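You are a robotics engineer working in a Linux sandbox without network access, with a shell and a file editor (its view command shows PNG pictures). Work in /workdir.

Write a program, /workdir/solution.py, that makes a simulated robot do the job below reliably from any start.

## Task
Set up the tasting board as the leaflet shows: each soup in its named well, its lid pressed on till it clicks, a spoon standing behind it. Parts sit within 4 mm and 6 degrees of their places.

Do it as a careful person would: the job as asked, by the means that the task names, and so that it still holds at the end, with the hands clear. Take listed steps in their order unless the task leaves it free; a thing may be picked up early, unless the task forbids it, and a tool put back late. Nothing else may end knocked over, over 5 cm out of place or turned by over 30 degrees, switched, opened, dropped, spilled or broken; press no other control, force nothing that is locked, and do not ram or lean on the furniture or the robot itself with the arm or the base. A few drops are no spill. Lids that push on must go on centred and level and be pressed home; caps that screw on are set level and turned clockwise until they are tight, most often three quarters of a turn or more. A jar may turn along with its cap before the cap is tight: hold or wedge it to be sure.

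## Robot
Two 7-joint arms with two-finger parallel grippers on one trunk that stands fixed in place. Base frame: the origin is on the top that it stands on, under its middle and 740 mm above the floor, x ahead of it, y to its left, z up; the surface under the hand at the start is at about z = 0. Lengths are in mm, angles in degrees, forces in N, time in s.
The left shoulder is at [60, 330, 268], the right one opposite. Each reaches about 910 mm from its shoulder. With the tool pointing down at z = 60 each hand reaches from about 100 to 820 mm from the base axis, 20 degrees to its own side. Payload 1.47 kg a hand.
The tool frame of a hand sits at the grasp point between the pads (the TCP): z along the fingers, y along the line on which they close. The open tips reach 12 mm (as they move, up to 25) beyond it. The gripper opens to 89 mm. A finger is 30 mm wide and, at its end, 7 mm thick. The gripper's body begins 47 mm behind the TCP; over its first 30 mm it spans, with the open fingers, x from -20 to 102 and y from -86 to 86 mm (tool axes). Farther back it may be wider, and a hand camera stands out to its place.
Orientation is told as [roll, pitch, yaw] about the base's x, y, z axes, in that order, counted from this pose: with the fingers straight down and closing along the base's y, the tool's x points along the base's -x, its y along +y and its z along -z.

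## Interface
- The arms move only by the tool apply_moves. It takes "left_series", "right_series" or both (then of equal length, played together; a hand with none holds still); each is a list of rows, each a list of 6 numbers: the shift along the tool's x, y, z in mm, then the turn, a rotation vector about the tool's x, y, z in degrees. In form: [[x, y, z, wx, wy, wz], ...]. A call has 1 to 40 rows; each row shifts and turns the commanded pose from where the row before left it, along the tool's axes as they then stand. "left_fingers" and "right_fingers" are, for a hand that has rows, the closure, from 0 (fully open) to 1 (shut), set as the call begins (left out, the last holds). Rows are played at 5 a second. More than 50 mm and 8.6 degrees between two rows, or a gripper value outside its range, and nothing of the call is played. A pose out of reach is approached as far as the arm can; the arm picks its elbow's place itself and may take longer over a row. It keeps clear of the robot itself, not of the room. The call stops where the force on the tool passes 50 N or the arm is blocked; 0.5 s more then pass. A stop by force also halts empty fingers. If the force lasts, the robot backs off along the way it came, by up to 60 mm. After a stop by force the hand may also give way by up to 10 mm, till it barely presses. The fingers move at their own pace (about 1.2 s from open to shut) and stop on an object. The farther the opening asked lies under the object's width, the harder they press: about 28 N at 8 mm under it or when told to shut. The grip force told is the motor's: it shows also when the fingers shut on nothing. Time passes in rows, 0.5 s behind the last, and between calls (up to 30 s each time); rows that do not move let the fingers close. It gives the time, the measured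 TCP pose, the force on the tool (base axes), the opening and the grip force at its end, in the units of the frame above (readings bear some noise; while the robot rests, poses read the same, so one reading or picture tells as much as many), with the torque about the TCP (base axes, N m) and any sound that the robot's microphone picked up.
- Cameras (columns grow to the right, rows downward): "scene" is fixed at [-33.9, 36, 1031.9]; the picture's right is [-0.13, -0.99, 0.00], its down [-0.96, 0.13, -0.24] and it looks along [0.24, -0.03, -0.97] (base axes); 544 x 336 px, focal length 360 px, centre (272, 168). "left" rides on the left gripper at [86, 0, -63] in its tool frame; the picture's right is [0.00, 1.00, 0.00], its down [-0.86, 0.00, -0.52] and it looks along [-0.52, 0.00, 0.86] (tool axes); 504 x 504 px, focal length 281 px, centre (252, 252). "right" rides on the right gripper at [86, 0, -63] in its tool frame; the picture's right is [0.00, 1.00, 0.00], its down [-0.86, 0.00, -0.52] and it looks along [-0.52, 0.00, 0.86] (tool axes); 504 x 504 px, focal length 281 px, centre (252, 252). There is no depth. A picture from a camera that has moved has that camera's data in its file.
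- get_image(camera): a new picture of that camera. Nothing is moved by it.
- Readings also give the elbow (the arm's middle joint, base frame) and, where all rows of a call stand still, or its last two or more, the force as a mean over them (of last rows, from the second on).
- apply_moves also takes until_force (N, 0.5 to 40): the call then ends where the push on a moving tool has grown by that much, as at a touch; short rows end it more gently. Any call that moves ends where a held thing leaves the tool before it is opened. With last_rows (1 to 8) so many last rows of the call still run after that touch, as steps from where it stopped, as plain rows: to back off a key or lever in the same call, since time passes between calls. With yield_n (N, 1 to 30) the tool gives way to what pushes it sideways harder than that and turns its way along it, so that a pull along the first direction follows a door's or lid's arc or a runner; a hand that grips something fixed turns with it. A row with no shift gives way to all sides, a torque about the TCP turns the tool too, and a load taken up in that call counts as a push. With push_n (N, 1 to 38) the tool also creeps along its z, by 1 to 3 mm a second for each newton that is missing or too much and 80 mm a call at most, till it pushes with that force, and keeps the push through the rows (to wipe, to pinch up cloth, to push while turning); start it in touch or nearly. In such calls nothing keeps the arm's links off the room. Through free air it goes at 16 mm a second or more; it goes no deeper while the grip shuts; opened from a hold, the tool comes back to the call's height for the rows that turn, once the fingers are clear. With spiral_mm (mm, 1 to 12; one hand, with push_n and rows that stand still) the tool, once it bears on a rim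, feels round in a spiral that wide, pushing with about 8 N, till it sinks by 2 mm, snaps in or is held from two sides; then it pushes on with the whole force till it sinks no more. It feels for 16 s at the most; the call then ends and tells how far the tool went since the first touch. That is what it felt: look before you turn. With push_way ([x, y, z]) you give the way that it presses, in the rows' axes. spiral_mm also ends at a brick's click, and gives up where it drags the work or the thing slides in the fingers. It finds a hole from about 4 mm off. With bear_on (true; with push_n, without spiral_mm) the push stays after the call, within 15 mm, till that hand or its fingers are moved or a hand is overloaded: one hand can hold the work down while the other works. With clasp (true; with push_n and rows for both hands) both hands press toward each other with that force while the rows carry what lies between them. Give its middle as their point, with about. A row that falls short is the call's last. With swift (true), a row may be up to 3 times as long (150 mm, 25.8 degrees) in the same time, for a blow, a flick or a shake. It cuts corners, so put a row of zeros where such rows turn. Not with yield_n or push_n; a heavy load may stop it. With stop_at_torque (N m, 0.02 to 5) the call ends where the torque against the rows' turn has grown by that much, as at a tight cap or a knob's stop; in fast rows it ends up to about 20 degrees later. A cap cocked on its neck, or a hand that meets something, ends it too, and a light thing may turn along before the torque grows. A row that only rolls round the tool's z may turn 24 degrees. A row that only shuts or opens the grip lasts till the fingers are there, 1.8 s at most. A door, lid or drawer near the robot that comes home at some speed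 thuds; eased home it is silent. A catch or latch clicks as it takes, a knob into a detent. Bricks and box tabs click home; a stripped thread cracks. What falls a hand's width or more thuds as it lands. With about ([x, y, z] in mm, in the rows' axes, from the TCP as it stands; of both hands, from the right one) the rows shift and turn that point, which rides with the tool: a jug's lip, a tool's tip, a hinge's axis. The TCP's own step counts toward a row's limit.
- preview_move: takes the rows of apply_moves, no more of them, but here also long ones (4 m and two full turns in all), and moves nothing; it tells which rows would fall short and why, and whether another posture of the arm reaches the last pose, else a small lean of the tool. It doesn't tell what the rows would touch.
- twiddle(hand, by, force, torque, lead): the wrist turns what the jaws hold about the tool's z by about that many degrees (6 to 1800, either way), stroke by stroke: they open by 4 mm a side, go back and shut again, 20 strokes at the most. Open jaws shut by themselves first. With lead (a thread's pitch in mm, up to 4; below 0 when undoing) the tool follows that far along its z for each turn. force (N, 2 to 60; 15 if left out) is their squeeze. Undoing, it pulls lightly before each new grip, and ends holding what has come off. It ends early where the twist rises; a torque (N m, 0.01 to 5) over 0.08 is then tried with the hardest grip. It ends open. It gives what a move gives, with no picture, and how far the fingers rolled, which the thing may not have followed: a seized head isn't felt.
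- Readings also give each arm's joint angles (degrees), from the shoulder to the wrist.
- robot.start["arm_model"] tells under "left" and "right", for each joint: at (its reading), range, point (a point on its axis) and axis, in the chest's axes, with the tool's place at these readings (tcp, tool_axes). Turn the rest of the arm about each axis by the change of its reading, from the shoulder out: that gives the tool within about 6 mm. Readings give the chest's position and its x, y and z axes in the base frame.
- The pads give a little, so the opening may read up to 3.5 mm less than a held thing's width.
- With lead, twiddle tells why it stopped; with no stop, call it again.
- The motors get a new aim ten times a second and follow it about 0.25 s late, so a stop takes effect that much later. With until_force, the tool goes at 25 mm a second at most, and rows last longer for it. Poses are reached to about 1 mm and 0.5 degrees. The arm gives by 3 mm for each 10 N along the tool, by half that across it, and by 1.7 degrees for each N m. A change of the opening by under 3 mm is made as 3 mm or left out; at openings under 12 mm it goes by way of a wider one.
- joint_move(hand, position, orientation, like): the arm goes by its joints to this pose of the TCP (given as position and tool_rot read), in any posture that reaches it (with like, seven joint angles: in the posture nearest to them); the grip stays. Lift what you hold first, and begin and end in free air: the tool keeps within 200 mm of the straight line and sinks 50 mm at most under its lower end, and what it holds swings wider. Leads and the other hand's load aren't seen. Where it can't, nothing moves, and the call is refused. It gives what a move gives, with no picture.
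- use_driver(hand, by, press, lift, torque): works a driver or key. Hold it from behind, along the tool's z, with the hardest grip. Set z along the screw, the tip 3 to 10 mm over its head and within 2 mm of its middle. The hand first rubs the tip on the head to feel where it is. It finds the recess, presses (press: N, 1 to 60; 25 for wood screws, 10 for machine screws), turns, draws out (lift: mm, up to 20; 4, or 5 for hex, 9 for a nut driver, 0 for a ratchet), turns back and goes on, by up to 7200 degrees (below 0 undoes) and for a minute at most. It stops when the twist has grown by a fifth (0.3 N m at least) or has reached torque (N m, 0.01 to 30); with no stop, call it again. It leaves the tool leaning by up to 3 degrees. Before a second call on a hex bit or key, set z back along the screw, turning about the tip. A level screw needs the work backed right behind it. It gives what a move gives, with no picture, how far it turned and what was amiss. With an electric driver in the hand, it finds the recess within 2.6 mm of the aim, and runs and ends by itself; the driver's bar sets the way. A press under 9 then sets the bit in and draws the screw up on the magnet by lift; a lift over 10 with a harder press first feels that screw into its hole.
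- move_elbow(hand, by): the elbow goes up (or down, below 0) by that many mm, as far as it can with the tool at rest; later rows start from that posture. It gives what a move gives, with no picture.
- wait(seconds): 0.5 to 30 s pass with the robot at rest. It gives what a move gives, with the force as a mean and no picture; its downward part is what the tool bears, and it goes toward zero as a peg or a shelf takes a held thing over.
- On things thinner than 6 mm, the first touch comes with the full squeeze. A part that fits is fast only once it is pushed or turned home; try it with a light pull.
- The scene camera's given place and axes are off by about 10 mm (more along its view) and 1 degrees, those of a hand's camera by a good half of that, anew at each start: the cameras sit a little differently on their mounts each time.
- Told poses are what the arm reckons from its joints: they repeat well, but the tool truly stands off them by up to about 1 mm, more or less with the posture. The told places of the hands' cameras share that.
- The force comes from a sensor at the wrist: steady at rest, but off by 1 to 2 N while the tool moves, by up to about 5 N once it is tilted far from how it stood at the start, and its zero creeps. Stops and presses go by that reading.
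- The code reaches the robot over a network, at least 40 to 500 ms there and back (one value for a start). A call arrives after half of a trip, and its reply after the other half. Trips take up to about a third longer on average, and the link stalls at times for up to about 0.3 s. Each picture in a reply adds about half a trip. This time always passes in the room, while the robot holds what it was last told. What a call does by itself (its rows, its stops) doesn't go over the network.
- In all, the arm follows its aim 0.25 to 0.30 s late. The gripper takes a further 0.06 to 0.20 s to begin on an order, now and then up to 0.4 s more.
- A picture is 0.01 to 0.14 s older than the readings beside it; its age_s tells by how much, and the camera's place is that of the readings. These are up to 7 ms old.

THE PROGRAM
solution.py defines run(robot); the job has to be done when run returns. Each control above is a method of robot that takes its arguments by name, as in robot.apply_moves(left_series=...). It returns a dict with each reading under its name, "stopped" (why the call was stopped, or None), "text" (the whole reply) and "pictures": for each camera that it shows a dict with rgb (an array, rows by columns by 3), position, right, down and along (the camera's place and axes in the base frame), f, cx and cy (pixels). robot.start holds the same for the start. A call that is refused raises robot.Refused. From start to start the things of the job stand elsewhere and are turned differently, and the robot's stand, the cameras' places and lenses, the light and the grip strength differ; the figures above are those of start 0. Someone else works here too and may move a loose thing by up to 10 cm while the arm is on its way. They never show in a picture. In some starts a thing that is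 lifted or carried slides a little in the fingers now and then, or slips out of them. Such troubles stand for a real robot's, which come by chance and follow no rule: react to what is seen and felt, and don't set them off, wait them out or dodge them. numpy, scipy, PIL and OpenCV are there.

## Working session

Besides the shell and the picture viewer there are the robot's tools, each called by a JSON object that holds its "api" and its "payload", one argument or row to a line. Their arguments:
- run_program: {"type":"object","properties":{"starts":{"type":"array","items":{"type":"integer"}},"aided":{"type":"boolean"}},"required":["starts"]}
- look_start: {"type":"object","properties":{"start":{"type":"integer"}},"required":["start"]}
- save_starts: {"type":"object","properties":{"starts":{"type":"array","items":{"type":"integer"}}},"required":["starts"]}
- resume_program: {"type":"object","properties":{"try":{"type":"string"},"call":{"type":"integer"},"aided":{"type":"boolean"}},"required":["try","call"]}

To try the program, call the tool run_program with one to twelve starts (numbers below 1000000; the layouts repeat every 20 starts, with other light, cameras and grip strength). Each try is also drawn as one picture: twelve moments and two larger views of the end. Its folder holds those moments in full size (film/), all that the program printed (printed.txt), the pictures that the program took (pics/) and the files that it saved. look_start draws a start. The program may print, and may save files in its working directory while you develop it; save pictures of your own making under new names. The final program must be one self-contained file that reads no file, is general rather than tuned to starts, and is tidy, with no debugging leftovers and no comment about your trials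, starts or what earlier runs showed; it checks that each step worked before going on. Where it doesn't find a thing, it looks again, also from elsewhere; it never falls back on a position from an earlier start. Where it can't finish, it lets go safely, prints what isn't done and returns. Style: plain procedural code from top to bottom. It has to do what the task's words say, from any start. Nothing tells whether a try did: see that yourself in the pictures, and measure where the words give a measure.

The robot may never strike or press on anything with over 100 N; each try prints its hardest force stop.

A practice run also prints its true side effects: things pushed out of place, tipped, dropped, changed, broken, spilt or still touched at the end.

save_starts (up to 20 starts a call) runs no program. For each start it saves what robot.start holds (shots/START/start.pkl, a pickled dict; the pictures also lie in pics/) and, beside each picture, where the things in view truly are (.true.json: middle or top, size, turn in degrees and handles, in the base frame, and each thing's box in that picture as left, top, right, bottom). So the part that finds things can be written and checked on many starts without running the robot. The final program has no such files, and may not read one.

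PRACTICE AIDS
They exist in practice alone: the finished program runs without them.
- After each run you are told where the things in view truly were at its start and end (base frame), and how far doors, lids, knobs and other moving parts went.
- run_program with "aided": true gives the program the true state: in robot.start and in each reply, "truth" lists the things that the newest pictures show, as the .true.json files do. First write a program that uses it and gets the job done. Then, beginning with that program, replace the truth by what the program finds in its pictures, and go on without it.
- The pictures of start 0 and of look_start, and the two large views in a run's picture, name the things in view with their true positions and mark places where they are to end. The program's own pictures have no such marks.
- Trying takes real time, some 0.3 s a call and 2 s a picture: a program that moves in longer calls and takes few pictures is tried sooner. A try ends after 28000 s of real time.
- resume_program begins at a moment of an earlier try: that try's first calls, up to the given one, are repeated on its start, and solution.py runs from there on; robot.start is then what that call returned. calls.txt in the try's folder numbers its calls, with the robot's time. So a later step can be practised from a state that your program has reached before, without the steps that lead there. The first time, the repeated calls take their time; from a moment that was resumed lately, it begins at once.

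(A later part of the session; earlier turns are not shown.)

```bash
cd /workdir && sed -n '262,285p;303,327p;355,385p' runs/049_start62/log.txt | cut -c1-215 | grep -v "right_fingers': 0.0\| r PIC *$"; echo; sed -n '112,126p' runs/049_start56/log.txt | cut -c1-215
```

```text
== deliver right lid -120
189 r apply  [264.4, -263.1, 65.4] [-0.1, -6.1, -150.1] F [-0.2, 0.1, -0.1] w 36.9 q [-9, -34, 35, 173, 26, 46, -29] t 287.3 
190 r apply  [366.1, -77.6, 119.9] [-0.1, -6.1, -105.0] F [-0.4, -0.1, 0.1] w 36.9 q [-12, -2, 53, 136, -3, 50, -32] t 290.9 
191 r PIC black d[1.9, 0.6, -87.9] z[9.0, 54.0] yaw-71.0 tilt0 | lid d[-1.1, -2.4, -24.9] z[85.0, 104.0] yaw107.0 tilt0
   # held lid [-1.9  1.2  2.7] 0.01 0.92
   # mark [2.2 1.7 0.2 0.  0. ] 0.89
192 r apply  [367.6, -73.8, 107.0] [-0.1, -6.1, -105.0] F [0.0, 0.2, 0.2] w 36.9 q [-12, 2, 53, 136, -6, 48, -29] t 292.5 
193 r apply {'until_force': 3} [369.5, -73.5, 88.9] [-0.1, -6.1, -105.0] F [-0.3, 0.3, -0.2] w 36.9 q [-11, 6, 52, 137, -11, 45, -26] t 294.0 
194 r apply {'until_force': 3} [369.3, -73.4, 84.4] [-0.1, -6.1, -105.0] F [-0.3, -0.4, 1.4] w 36.9 q [-10, 7, 52, 137, -12, 44, -25] t 295.3 ['TOUCH']
   # seat [ 0.6  0.2 -1.1 -0.1 -0. ] True
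== press_lid right
195 r apply {'right_fingers': 0.5} [369.3, -73.4, 84.3] [-0.1, -6.1, -105.0] F [-0.1, 0.1, 0.3] w 44.3 q [-10, 7, 52, 137, -12, 44, -24] t 296.6 
196 r apply  [368.2, -73.5, 116.3] [0.0, -6.1, -105.0] F [-0.5, 0.0, -0.1] w 44.3 q [-12, 0, 53, 136, -5, 49, -30] t 297.6 
197 r PIC black d[-0.2, -3.5, -84.3] z[9.0, 54.0] yaw-70.0 tilt0 | lid d[-0.2, -3.5, -58.3] z[49.0, 67.0] yaw106.0 tilt0
   # lid [ 0.  -1.1 -0.1  0.   0. ] 0.9
198 r apply  [368.7, -78.0, 116.2] [0.1, 0.0, -104.9] F [-0.4, 0.1, -0.2] w 44.3 q [-12, -6, 51, 141, 6, 43, -41] t 298.8 
199 r PIC black d[-0.7, 1.0, -84.2] z[9.0, 54.0] yaw-70.0 tilt0 | lid d[-0.7, 1.0, -58.2] z[49.0, 67.0] yaw106.0 tilt0
200 r apply  [369.0, -77.6, 98.5] [0.1, -0.1, -104.8] F [-0.4, 0.2, 0.0] w 44.3 q [-12, -2, 52, 142, 2, 39, -37] t 300.6 
201 r apply {'until_force': 4} [368.8, -77.7, 85.0] [0.1, -0.1, -104.9] F [-0.4, 0.4, 0.1] w 44.3 q [-12, 1, 51, 143, -2, 37, -34] t 301.8 
202 r apply {'until_force': 4} [369.9, -77.7, 82.1] [0.1, -0.1, -104.9] F [-0.2, 0.1, 0.8] w 44.3 q [-12, 2, 51, 142, -3, 36, -34] t 303.0 ['TOUCH']
   # touch [ 0.7  0.1 25.4 -0.1  0.1]
203 r apply {'push_n': 12} [369.8, -77.7, 79.9] [-0.1, 0.2, -104.9] F [-0.6, 0.7, 5.3] w 49.3 q [-12, 2, 51, 143, -3, 36, -34] t 305.4 
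204 r apply {'push_n': 20} [370.4, -76.5, 79.2] [-0.6, 0.1, -104.7] F [-4.0, -1.2, 17.2] w 48.7 q [-12, 3, 51, 142, -3, 36, -34] t 307.3 
205 r apply {'push_n': 27} [369.5, -75.3, 77.8] [-1.3, -0.2, -104.7] F [-8.9, -3.8, 29.1] w 48.7 q [-12, 4, 51, 142, -4, 37, -33] t 309.1 
220 r PIC black d[0.1, 0.3, -148.1] z[9.0, 54.0] yaw-70.0 tilt0 | lid d[-5.9, 3.3, -120.1] z[44.0, 77.0] yaw108.0 tilt11
222 r PIC black d[-0.2, 0.2, -148.7] z[9.0, 54.0] yaw-70.0 tilt0 | lid d[-6.2, 3.2, -120.7] z[44.0, 77.0] yaw108.0 tilt11
   # located [364.7 -75.5  58.7  12.3 153.5] 0.86
224 r PIC black d[4.5, -2.9, -103.3] z[9.0, 54.0] yaw-70.0 tilt0 | lid d[-1.5, 0.1, -75.3] z[44.0, 77.0] yaw108.0 tilt11
226 r PIC black d[4.6, -2.8, -103.3] z[9.0, 54.0] yaw-70.0 tilt0 | lid d[-1.4, 0.2, -75.3] z[44.0, 77.0] yaw108.0 tilt11
228 r PIC black d[4.6, -2.6, -103.1] z[9.0, 54.0] yaw-70.0 tilt0 | lid d[-1.4, 0.4, -75.1] z[44.0, 77.0] yaw108.0 tilt11
230 r PIC black d[4.6, -2.7, -103.2] z[9.0, 54.0] yaw-70.0 tilt0 | lid d[-1.4, 0.3, -75.2] z[44.0, 77.0] yaw108.0 tilt11
   # located [364.6 -75.2  58.7  11.5 156.6] 0.77
   # TRUE [(array([-1.6,  0.2,  1.3]), 11)]
231 r apply  [366.4, -77.6, 117.4] [0.3, -0.1, -30.2] F [-0.5, 0.6, -0.1] w 88.7 q [-13, -7, 53, 142, 8, 43, -116] t 356.5 
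== press_lid right
232 r apply {'right_fingers': 0.5} [366.7, -78.1, 116.8] [0.3, -0.1, -30.2] F [-0.4, 0.2, 0.1] w 44.3 q [-13, -7, 52, 142, 8, 42, -116] t 357.9 
233 r PIC black d[2.3, 0.1, -84.8] z[9.0, 54.0] yaw-70.0 tilt0 | lid d[-3.7, 3.1, -56.8] z[44.0, 77.0] yaw108.0 tilt11
   # lid [2.3 0.8 1.3 0.  0. ] 0.54
== fetch lid -120
   # choose_grip lid -> ('right', array([364.6, -75.2,  58.7,  11.5, 156.6]), array([ 364.6,  -75.2,   83.7,    0. , -105. ]), array([ 366.9,  -78.6,   81.6,    0. , -105. ])) cpu 0.25
235 r apply {'right_fingers': 0.41} [364.1, -74.4, 138.8] [0.1, 0.0, -105.2] F [-0.7, 0.3, 0.2] w 52.4 q [-26, -15, 65, 139, 18, 49, -49] t 362.2 
236 r PIC black d[4.9, -3.6, -106.8] z[9.0, 54.0] yaw-70.0 tilt0 | lid d[-1.1, -0.6, -78.8] z[44.0, 77.0] yaw108.0 tilt11
   # sight lid -120 -> [364.2 -75.7  59.   11.5 156.6] cpu 0.26
237 r apply  [363.6, -75.1, 118.7] [0.0, 0.0, -105.1] F [-0.3, 0.5, 0.2] w 52.4 q [-28, -11, 68, 141, 15, 44, -46] t 364.1 
261 r PIC black d[6.3, -5.6, -103.3] z[9.0, 54.0] yaw-70.0 tilt0 | lid d[-1.7, -0.6, -75.3] z[43.0, 78.0] yaw106.0 tilt12
263 r PIC black d[6.8, -5.9, -103.3] z[9.0, 54.0] yaw-70.0 tilt0 | lid d[-1.2, -0.9, -75.3] z[43.0, 78.0] yaw106.0 tilt12
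   # located [362.  -73.2  58.8  12.  155.2] 0.77
   # TRUE [(array([-1. ,  0.2,  1.2]), 12)]
== fetch lid -120
   # choose_grip lid -> ('right', array([362. , -73.2,  58.8,  12. , 155.2]), array([362. , -73.2,  83.8,   0. , -90. ]), array([366.9, -78.6,  81.6,   0. , -90. ])) cpu 0.24
265 r apply {'right_fingers': 0.41} [361.8, -72.8, 139.4] [0.0, -0.1, -90.3] F [-0.4, 0.0, 0.1] w 51.5 q [-39, -29, 76, 138, 35, 55, -76] t 412.8 
266 r PIC black d[7.2, -5.2, -107.4] z[9.0, 54.0] yaw-70.0 tilt0 | lid d[-0.8, -0.2, -79.4] z[43.0, 78.0] yaw106.0 tilt12
   # sight lid -120 -> [362.1 -73.4  59.1  12.  155.2] cpu 0.32
267 r apply  [362.9, -72.5, 119.7] [0.0, -0.1, -90.2] F [-0.7, 0.4, -0.1] w 51.5 q [-42, -27, 81, 139, 35, 51, -76] t 414.8 
268 r PIC black d[6.1, -5.5, -87.7] z[9.0, 54.0] yaw-70.0 tilt0 | lid d[-1.9, -0.5, -59.7] z[43.0, 78.0] yaw106.0 tilt12
   # sight lid -120 -> [362.1 -73.4  59.1  12.  155.2] cpu 0.35
269 r apply {'until_force': 4} [362.1, -73.1, 95.1] [0.0, -0.1, -90.2] F [-0.4, 0.0, 0.2] w 51.5 q [-48, -26, 88, 141, 37, 46, -76] t 416.9 
270 r apply {'until_force': 4} [361.0, -73.5, 85.5] [0.1, -0.1, -90.2] F [-0.3, 0.2, 0.5] w 51.5 q [-50, -25, 92, 141, 37, 45, -77] t 418.1 
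271 r apply {'right_fingers': 0.68} [362.2, -73.0, 87.4] [0.2, -0.1, -90.3] F [-1.5, -0.3, 6.1] w 37.2 q [-50, -25, 91, 141, 37, 45, -77] t 419.6 
== deliver right lid -120
272 r apply  [361.9, -73.4, 122.0] [0.1, -0.1, -90.2] F [-0.5, 0.1, 0.0] w 37.2 q [-41, -27, 80, 139, 35, 51, -76] t 421.4 
273 r apply  [367.1, -77.0, 122.0] [0.1, -0.1, -90.2] F [-0.6, 0.4, 0.1] w 37.2 q [-43, -26, 80, 139, 34, 51, -76] t 422.3 
274 r PIC black d[1.9, -1.0, -90.0] z[9.0, 54.0] yaw-70.0 tilt0 | lid d[-0.1, 1.0, -25.0] z[88.0, 107.0] yaw103.0 tilt0
   # held lid [-0.2  1.1  1.6] 0.12 0.87
   # mark [3.5 1.3 0.2 0.  0. ] 0.9
275 r apply  [369.2, -76.6, 107.5] [0.1, 0.0, -90.2] F [-0.9, 0.2, 0.3] w 37.2 q [-47, -26, 85, 140, 35, 48, -77] t 423.8 
276 r apply {'until_force': 3} [369.5, -77.0, 89.9] [0.1, -0.1, -90.2] F [-0.5, 0.0, 0.1] w 37.2 q [-52, -24, 91, 140, 36, 45, -77] t 425.2 
277 r apply {'until_force': 3} [369.7, -77.5, 82.7] [0.0, -0.1, -90.2] F [-0.6, -0.2, 0.9] w 37.2 q [-54, -24, 94, 140, 36, 44, -77] t 426.6 ['TOUCH']
   # seat [ 0.5 -0.2 -2.1 -0.1 -0.2] True
== press_lid right
278 r apply {'right_fingers': 0.5} [369.7, -77.5, 82.7] [0.0, -0.1, -90.2] F [-0.6, 0.1, 0.1] w 44.0 q [-54, -24, 94, 140, 36, 44, -77] t 428.2 
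279 r apply  [369.4, -77.9, 116.4] [0.1, 0.0, -90.3] F [-0.4, 0.0, -0.1] w 44.0 q [-44, -25, 82, 139, 34, 49, -76] t 429.3 
280 r PIC black d[-0.4, 0.9, -84.4] z[9.0, 54.0] yaw-70.0 tilt0 | lid d[-0.4, 0.9, -58.4] z[49.0, 67.0] yaw103.0 tilt0
   # lid [ 0.1  0.2 -0.4  0.   0. ] 0.96

   # held cup [ 1.7  0.3 -0.7] -1.95 0.69
   # mark [ 1.8  0.8 -1.1  0.   0. ] 1.0
92 r apply  [422.2, 211.8, 72.7] [-0.2, -16.3, -0.1] F [-0.3, 0.2, 0.0] w 49.5 q [22, 56, 55, 85, -66, 66, -85] t 167.0 
93 r apply {'until_force': 3} [420.6, 212.3, 65.4] [-0.2, -16.4, -0.1] F [-0.2, 0.3, 0.6] w 49.5 q [23, 56, 55, 85, -67, 65, -85] t 168.4 ['TOUCH']
   # seat [ 0.7  0.2 14.8 -0.4 -0.2] True
94 r apply  [421.4, 211.5, 72.7] [-0.3, -16.3, -0.1] F [-0.4, 0.4, -0.4] w 49.5 q [22, 55, 55, 85, -66, 66, -85] t 169.3 
95 r apply  [421.1, 211.7, 116.5] [-0.2, -16.4, -0.2] F [-0.2, 0.5, 0.0] w 49.5 q [22, 52, 57, 84, -63, 69, -88] t 171.2 
96 r apply  [418.5, 211.3, 115.8] [-0.2, -16.4, -0.1] F [0.1, 0.2, -0.5] w 49.5 q [22, 52, 57, 85, -63, 69, -87] t 172.2 
97 r PIC tomato d[0.5, -0.3, -20.8] z[72.0, 119.0] yaw-101.0 tilt2
   # held cup [ 1.4  0.1 -0.7] -2.27 0.63
   # mark [ 2.   0.9 -1.2  0.   0. ] 1.0
98 r apply  [421.5, 211.7, 72.0] [-0.3, -14.5, -0.2] F [-0.3, 0.3, -0.3] w 49.5 q [23, 56, 55, 84, -64, 65, -87] t 174.7 
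99 r apply {'until_force': 3} [420.7, 212.2, 65.7] [-0.2, -14.4, -0.1] F [-1.0, 0.6, 0.3] w 49.5 q [23, 56, 54, 84, -64, 65, -87] t 176.1 ['TOUCH']
   # seat [ 1.  -0.1 15.4 -0.3 -0.1] True
100 r apply  [421.6, 211.4, 72.9] [-0.3, -14.5, -0.2] F [-0.3, 0.3, -0.4] w 49.5 q [23, 55, 54, 84, -64, 65, -87] t 177.1 
```

```bash
cd /workdir && cat build.sh && wc -l src/* && cat src/a_head* src/b_motion*
```

```text
#!/bin/sh
cd /workdir
cat src/a_head.py src/b_motion.py src/c_vision.py src/c_stray.py src/d_plan.py src/e_job.py > solution.py
[ "$1" = final ] || cat src/z_dev.py >> solution.py
python3 -m py_compile solution.py && wc -l solution.py
   87 src/a_head.py
  202 src/b_motion.py
  103 src/c_stray.py
  332 src/c_vision.py
  208 src/d_plan.py
   26 src/dev0.py
   45 src/dev1.py
   20 src/dev2.py
  557 src/e_job.py
   62 src/z_dev.py
 1642 total
"""Sets up the soup tasting board: cups into their wells, lids pressed on, spoons stood behind.

Lengths are in mm and angles in degrees, in the base frame. A pose is (x, y, z, pitch, yaw).
For a hand, the pitch leans the tool about the line on which its fingers close, and the yaw
counts on past half a turn, so that it also tells how far the wrist is wound.
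"""
from itertools import product

import cv2
import numpy as np
from scipy.ndimage import map_coordinates
from scipy.optimize import least_squares, minimize
from scipy.spatial.transform import Rotation

SIDE = {"left": 1, "right": -1}
OTHER = {"left": "right", "right": "left"}
SHOULDER = {"left": np.array([60.0, 330, 268]), "right": np.array([60.0, -330, 268])}
LEAST_SPAN = {"left": 140, "right": 100}   # a folded arm may swing its elbow out, and on the left is a wall
TOOL_DOWN = np.diag([-1.0, 1.0, -1.0])
FULL_WIDTH = 88.8
EASY, CRAMPED, BENT_BACK, BLOCKED = range(4)
TRIALS = ((10, EASY), (40, CRAMPED), (60, BENT_BACK))   # how many of the best ways are tried at each strain

# The board, in its own axes: x away from the label strip, y along the row of wells.
WELL_YS = (120, 40, -40, -120)
BOARD_TOP, HOLE_X = 22.6, 50.0
TABLE_HALF, TABLE_BACK = 600, 265   # the free top, counted from the board in its middle
BLOCK_YS = (66, 22, -22, -66)
BLOCK_TOP, BLOCK_FLOOR = 22.0, 6.0
BOWL_MIDDLE = 76.0                  # along a spoon from the end of its handle
CARRY_HEIGHT = 32.0                 # of a carried thing's underside over the bare table
SLIDE_ROOM = 24.0                   # and over other things, as it may slide down in the fingers
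PATIENCE = 2400                     # s after which nothing more is begun
SOUP_HUES = {"tomato": 15, "corn": 51, "split pea": 75}
DARK_SOUP = "black bean"

# A tint is log(red / green), log(blue / green). Per soup: the way in which the tint of its cup
# differs from that of the wood, and by how much at least.
WOOD_TINT = (0.14, -0.2)
SOUP_TINTS = {"tomato": (1, 0, 0.08), "corn": (0, -1, 0.03), "split pea": (-0.8, -0.6, 0.05), "black bean": (-0.5, 0.87, 0.1)}

# A thing's pose is that of its marked point: a cup's rim, a lid's flange, a spoon's lower end.
# Per kind: that point's height over the thing's underside and its height where the thing belongs,
# how far the TCP stands above it in the grip, the thing's radius, and its width in the grip.
KINDS = {
    "cup": {"depth": 44.2, "to": 53.2, "above": 1.0, "radius": 26.0, "open": 70, "shut": 46, "width": 50},
    "lid": {"depth": 7.4, "to": 56.6, "above": 25.0, "radius": 28.4, "open": 52, "shut": 28, "width": 37},
    "spoon": {"depth": 0.0, "to": 9.0, "above": 73.0, "radius": 3.0, "open": 30, "shut": 0, "width": 6},
}
# Where along its axis a fallen thing may be gripped, the best place first.
FALLEN_GRIPS = {"cup": (-2,), "lid": (-3.7,), "spoon": (42, 33, 24, 15)}
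# How far the hand may lean to set a righted thing down. A lid may drop the last bit.
PUT_PITCHES = {"cup": (-30, 70), "lid": (-60, 70)}

readings = {}   # the robot's latest readings
sounds = []     # what has been heard since the thing in hand was taken to its place
aim = {}        # per hand: the commanded pose and the commanded tool axes
mount = {}      # per hand: how its camera really sits (a shift and a turn in the camera's axes)
white = {}      # per hand: the colour that white has in its camera
world = {}      # what was last seen of the things on the table


def turned(pose):
    return Rotation.from_euler("yz", np.asarray(pose, float)[..., 3:5], degrees=True).as_matrix()


def placed(pose, points):
    """Points given in the axes of a thing at this pose, in the base frame."""
    return np.asarray(points, float) @ turned(pose).T + pose[:3]


def gap(a, b):
    return float(np.hypot(a[0] - b[0], a[1] - b[1]))


def at_height(pose, z):
    return np.r_[pose[:2], z, pose[3:]]


def raised(pose, by):
    return pose + np.array([0, 0, by, 0, 0])


class Stuck(Exception):
    """A step cannot be done; the text tells why."""


# ---------------------------------------------------------------- moving the arms

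def tool_axes(pose):
    return turned(pose) @ TOOL_DOWN


def bearing(hand, pose):
    out = np.asarray(pose)[..., :2] - SHOULDER[hand][:2]
    return np.degrees(np.arctan2(out[..., 1], out[..., 0]))


def winding(hand, pose):
    """How far the last joint is turned, from 0 at one end of its range to 360 at the other."""
    return SIDE[hand] * (np.asarray(pose)[..., 4] - bearing(hand, pose))


def arm_span(hand, poses):
    """About how far the wrist stands from the shoulder at these poses."""
    along = tool_axes(poses)[..., 2]
    flange = poses[..., :3] - 247 * along - SHOULDER[hand]
    depth = (flange * along).sum(axis=-1)
    return np.hypot(depth, np.sqrt((flange ** 2).sum(axis=-1) - depth ** 2) - 76)


def within_reach(hand, poses):
    """Whether the arm takes these poses neither stretched, folded nor wound to its end."""
    flange, span = poses[..., :3] - 247 * tool_axes(poses)[..., 2], arm_span(hand, poses)
    own, other = (np.linalg.norm((flange - SHOULDER[arm])[..., :2], axis=-1) for arm in (hand, OTHER[hand]))
    clear = (other > 230) & ((own > 205) | (flange[..., 2] > 230))
    return clear & (span > LEAST_SPAN[hand]) & (span < 630) & (np.abs(winding(hand, poses) - 180) < 148)


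def measured(hand):
    """The hand's pose as it reads, with the yaw wound as it was commanded, and its axes."""
    place, turn = np.array(readings[hand + "_position"]), readings[hand + "_tool_rot"]
    axes = Rotation.from_euler("xyz", turn, degrees=True).as_matrix()
    wound = aim[hand][0][4] if hand in aim else bearing(hand, place) + SIDE[hand] * (readings[hand + "_joint angles"][6] + 180)
    yaw = np.degrees(np.arctan2(-axes[0, 1], axes[1, 1]))
    pitch = np.degrees(np.arctan2(-axes[2, 0], axes[2, 2]))
    return np.r_[place, pitch, yaw + 360 * round((wound - yaw) / 360)], axes @ TOOL_DOWN


def steps_along(start, waypoints, step, turn=7.5):
    """Poses from start through the waypoints, a row apart, easing in and out of each long leg."""
    poses = []
    for end in np.array(waypoints, float):
        span = max(np.linalg.norm(end[:3] - start[:3]) / step, np.hypot(*(end[3:] - start[3:])) / turn)
        pace = np.ones(max(int(np.ceil(span)), 1))
        if span > 1.5 and 8 < step <= 50:
            pace = np.r_[0.4, pace, 0.4]
        poses += [start + (end - start) * part for part in np.cumsum(pace) / pace.sum()]
        start = end
    return np.array(poses)


def rows_for(hand, poses):
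    place, axes = aim[hand][0][:3], aim[hand][1]
    rows = []
    for pose in poses:
        new_axes = tool_axes(pose)
        turn = Rotation.from_matrix(axes.T @ new_axes).as_rotvec(degrees=True)
        rows.append(np.r_[axes.T @ (pose[:3] - place), turn].tolist())
        place, axes = pose[:3], new_axes
    return {hand + "_series": rows}


def arm_frames(hand, joints):
    """A point on each joint's axis, those axes, and the tool's place and axes, at these angles."""
    model, points, axes = readings["arm_model"][hand], [], []
    steps = Rotation.from_rotvec(model["axis"] * (joints - model["at"])[:, None], degrees=True).as_matrix()
    turn, shift = np.eye(3), np.array(readings["chest position"])
    for point, axis, step in zip(np.array(model["point"]), np.array(model["axis"]), steps):
        points.append(turn @ point + shift)
        axes.append(turn @ axis)
        turn, shift = turn @ step, shift + turn @ (point - step @ point)
    return np.array(points), np.array(axes), turn @ model["tcp"] + shift, turn @ np.transpose(model["tool_axes"])


def strain(hand, waypoints):
    """Follows the arm through the waypoints as it goes with the least motion of its joints. Gives
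    BLOCKED if it might meet the side wall or the table, BENT_BACK if the wrist would bend the wrong
    way, CRAMPED if the elbow would swing far or a joint near its end. An arm that would meet the
    trunk or a joint's end swings its elbow out instead, which for the left one is to the wall."""
    joints, worst = np.array(readings[hand + "_joint angles"], float), EASY
    ends = np.maximum(np.abs(joints) + 0.5, [165, 180, 165, 177, 165, 180, 180])
    floor = min(arm_frames(hand, joints)[0][4, 2] - 1, 80)
    for pose in steps_along(aim[hand][0], waypoints, 25):
        points, axes, place, tool = arm_frames(hand, joints)
        forearm = points[4] + axes[4] * (axes[4] @ (points[3] - points[4]))
        leftmost = max(points[3, 1] + 90 * abs(axes[3, 1]), forearm[1] + 40, *points[4:, 1])
        at_trunk = (np.abs(np.linspace(points[3], points[4], 12)) < [45, 90, 330]).all(axis=1).any()
        swings_out = hand == "left" and (at_trunk or (np.abs(joints) > ends).any())
        if leftmost > world["middle"][1] + TABLE_HALF - 70 or swings_out or points[4, 2] < floor:
            return BLOCKED
        cramped = abs(axes[3, 2]) > 0.72 or joints[3] > 174 or np.abs(joints[[0, 2, 4]]).max() > 150
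        worst = max(worst, CRAMPED * cramped, BENT_BACK * (joints[5] < 0))
        error = np.r_[pose[:3] - place, 300 * Rotation.from_matrix(tool_axes(pose) @ tool.T).as_rotvec()]
        joints += np.degrees(np.linalg.lstsq(np.vstack([np.cross(axes, place - points).T, 300 * axes.T]), error, rcond=1e-3)[0])
    return worst


def can_follow(robot, hand, waypoints, allowed=BENT_BACK):
    """Whether the arm would get through the waypoints with no more than that strain."""
    if strain(hand, waypoints) > allowed:
        return False
    try:
        reply = robot.preview_move(**rows_for(hand, steps_along(aim[hand][0], waypoints, 300, 45)))
    except robot.Refused:
        return False
    return "fall short" not in reply["text"]


def move(robot, hand, waypoints, step=45, width=None, rest=0, retreat=True, **options):
    """Moves through the waypoints; returns why the arm stopped early, or None. An arm that has
    run into something goes back a little along its way and lifts its elbow."""
    poses = steps_along(aim[hand][0], waypoints, step)
    poses = np.vstack([poses] + [poses[-1:]] * rest)
    if width is not None:
        options[hand + "_fingers"] = float(np.clip(1 - width / FULL_WIDTH, 0, 1))
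    for first in range(0, len(poses), 40):
        part = poses[first:first + 40]
        reply = robot.apply_moves(**rows_for(hand, part), **options)
        readings.update(reply)
        sounds.extend(line for line in reply["text"].splitlines() if line.startswith("heard"))
        stopped = reply["stopped"] or ("out of reach" if "out of reach" in reply["text"] else None)
        if not stopped:
            aim[hand] = part[-1], tool_axes(part[-1])
            continue
        reached = np.argmin(np.linalg.norm(part[:, :3] - readings[hand + "_position"], axis=1))
        back = np.vstack([aim[hand][0], part[:reached]])[:-5:-1]
        nearest = at_height(part[reached], readings[hand + "_position"][2])
        aim[hand] = nearest, tool_axes(nearest)
        if "row's line" not in stopped:
            aim[hand] = measured(hand)
        if retreat and ("leant on" in reply["text"] or "something outside" in stopped):
            move(robot, hand, back, retreat=False)
            readings.update(robot.move_elbow(hand=hand, by=150))
        return stopped
    return None


def set_fingers(robot, hand, width):
    move(robot, hand, [aim[hand][0]], width=width)
    return readings[hand + "_gripper_width"]


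def rise(robot, hand, z, step=30):
    """Goes straight up to that height, if the hand is lower."""
    top = at_height(aim[hand][0], z)
    for _ in range(3):
        if aim[hand][0][2] < z - 0.5:
            move(robot, hand, [top], step)


def lower(robot, hand, pose, force, step=4):
    """Goes gently down to a pose, taking out what the arm lags sideways; tells of a touch."""
    for left, pace in ((10, 5), (0, step)):
        if aim[hand][0][2] > pose[2] + left + 0.5:
            lag = np.clip(aim[hand][0][:2] - measured(hand)[0][:2], -1.5, 1.5)
            if move(robot, hand, [pose + np.r_[lag, left, 0, 0]], pace, until_force=force):
                return True
    return False


def way_between(start, pose, height):
    """Waypoints from start to a pose, at that height or above, over the open middle of the table."""
    first, last = (at_height(place, max(place[2], height)) for place in (start, pose))
    way = [first, last, pose]
    if gap(first, last) > 90 or abs(first[4] - last[4]) > 20:
        way[1:1] = [np.r_[np.clip(place[0], 270, world["middle"][0] + 55), place[1:]] for place in (first, last)]
    return [place for place, before in zip(way, [start] + way) if np.abs(place - before).max() > 0.01] or [pose]


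def travel(robot, hand, pose, height, step=45, width=None):
    """Takes an empty hand to a pose by way of that height; returns why it didn't get there, or None."""
    park(robot, OTHER[hand])
    if strain(hand, way_between(aim[hand][0], pose, height)) > CRAMPED:
        park(robot, hand)
    way = way_between(aim[hand][0], pose, height)
    return "no room for the elbow" if strain(hand, way) == BLOCKED else move(robot, hand, way, step, width)


def park(robot, hand):
    """Takes the hand aside and sets the elbow up; the left one leans away from the wall."""
    side, here = SIDE[hand], aim[hand][0]
    pose = np.array([350, side * max(side * world["middle"][1] + 400, 340), 330, 0, side * 90.0])
    lean = 25 * (hand == "left")
    joints = [-side * bearing(hand, pose) - lean, -35, 0.7 * lean, 130, 0.4 * lean, 85, winding(hand, pose) - 180]
    if np.abs(here - pose).max() < 10 and abs(readings[hand + "_joint angles"][0] - joints[0]) < 25:
        return
    clear = np.r_[np.clip(here[0], 270, world["middle"][0] + 55), here[1], max(here[2], 260), here[3:]]
    if np.abs(clear - here).max() > 1:
        move(robot, hand, [at_height(here, max(here[2], 190)), clear])
    try:
        readings.update(robot.joint_move(hand=hand, position=pose[:3].tolist(), orientation=[0.0, 0.0, pose[4]], like=joints))
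        aim[hand] = pose, tool_axes(pose)
        if readings["stopped"]:
            aim[hand] = measured(hand)
    except robot.Refused:
        move(robot, hand, [pose])
```

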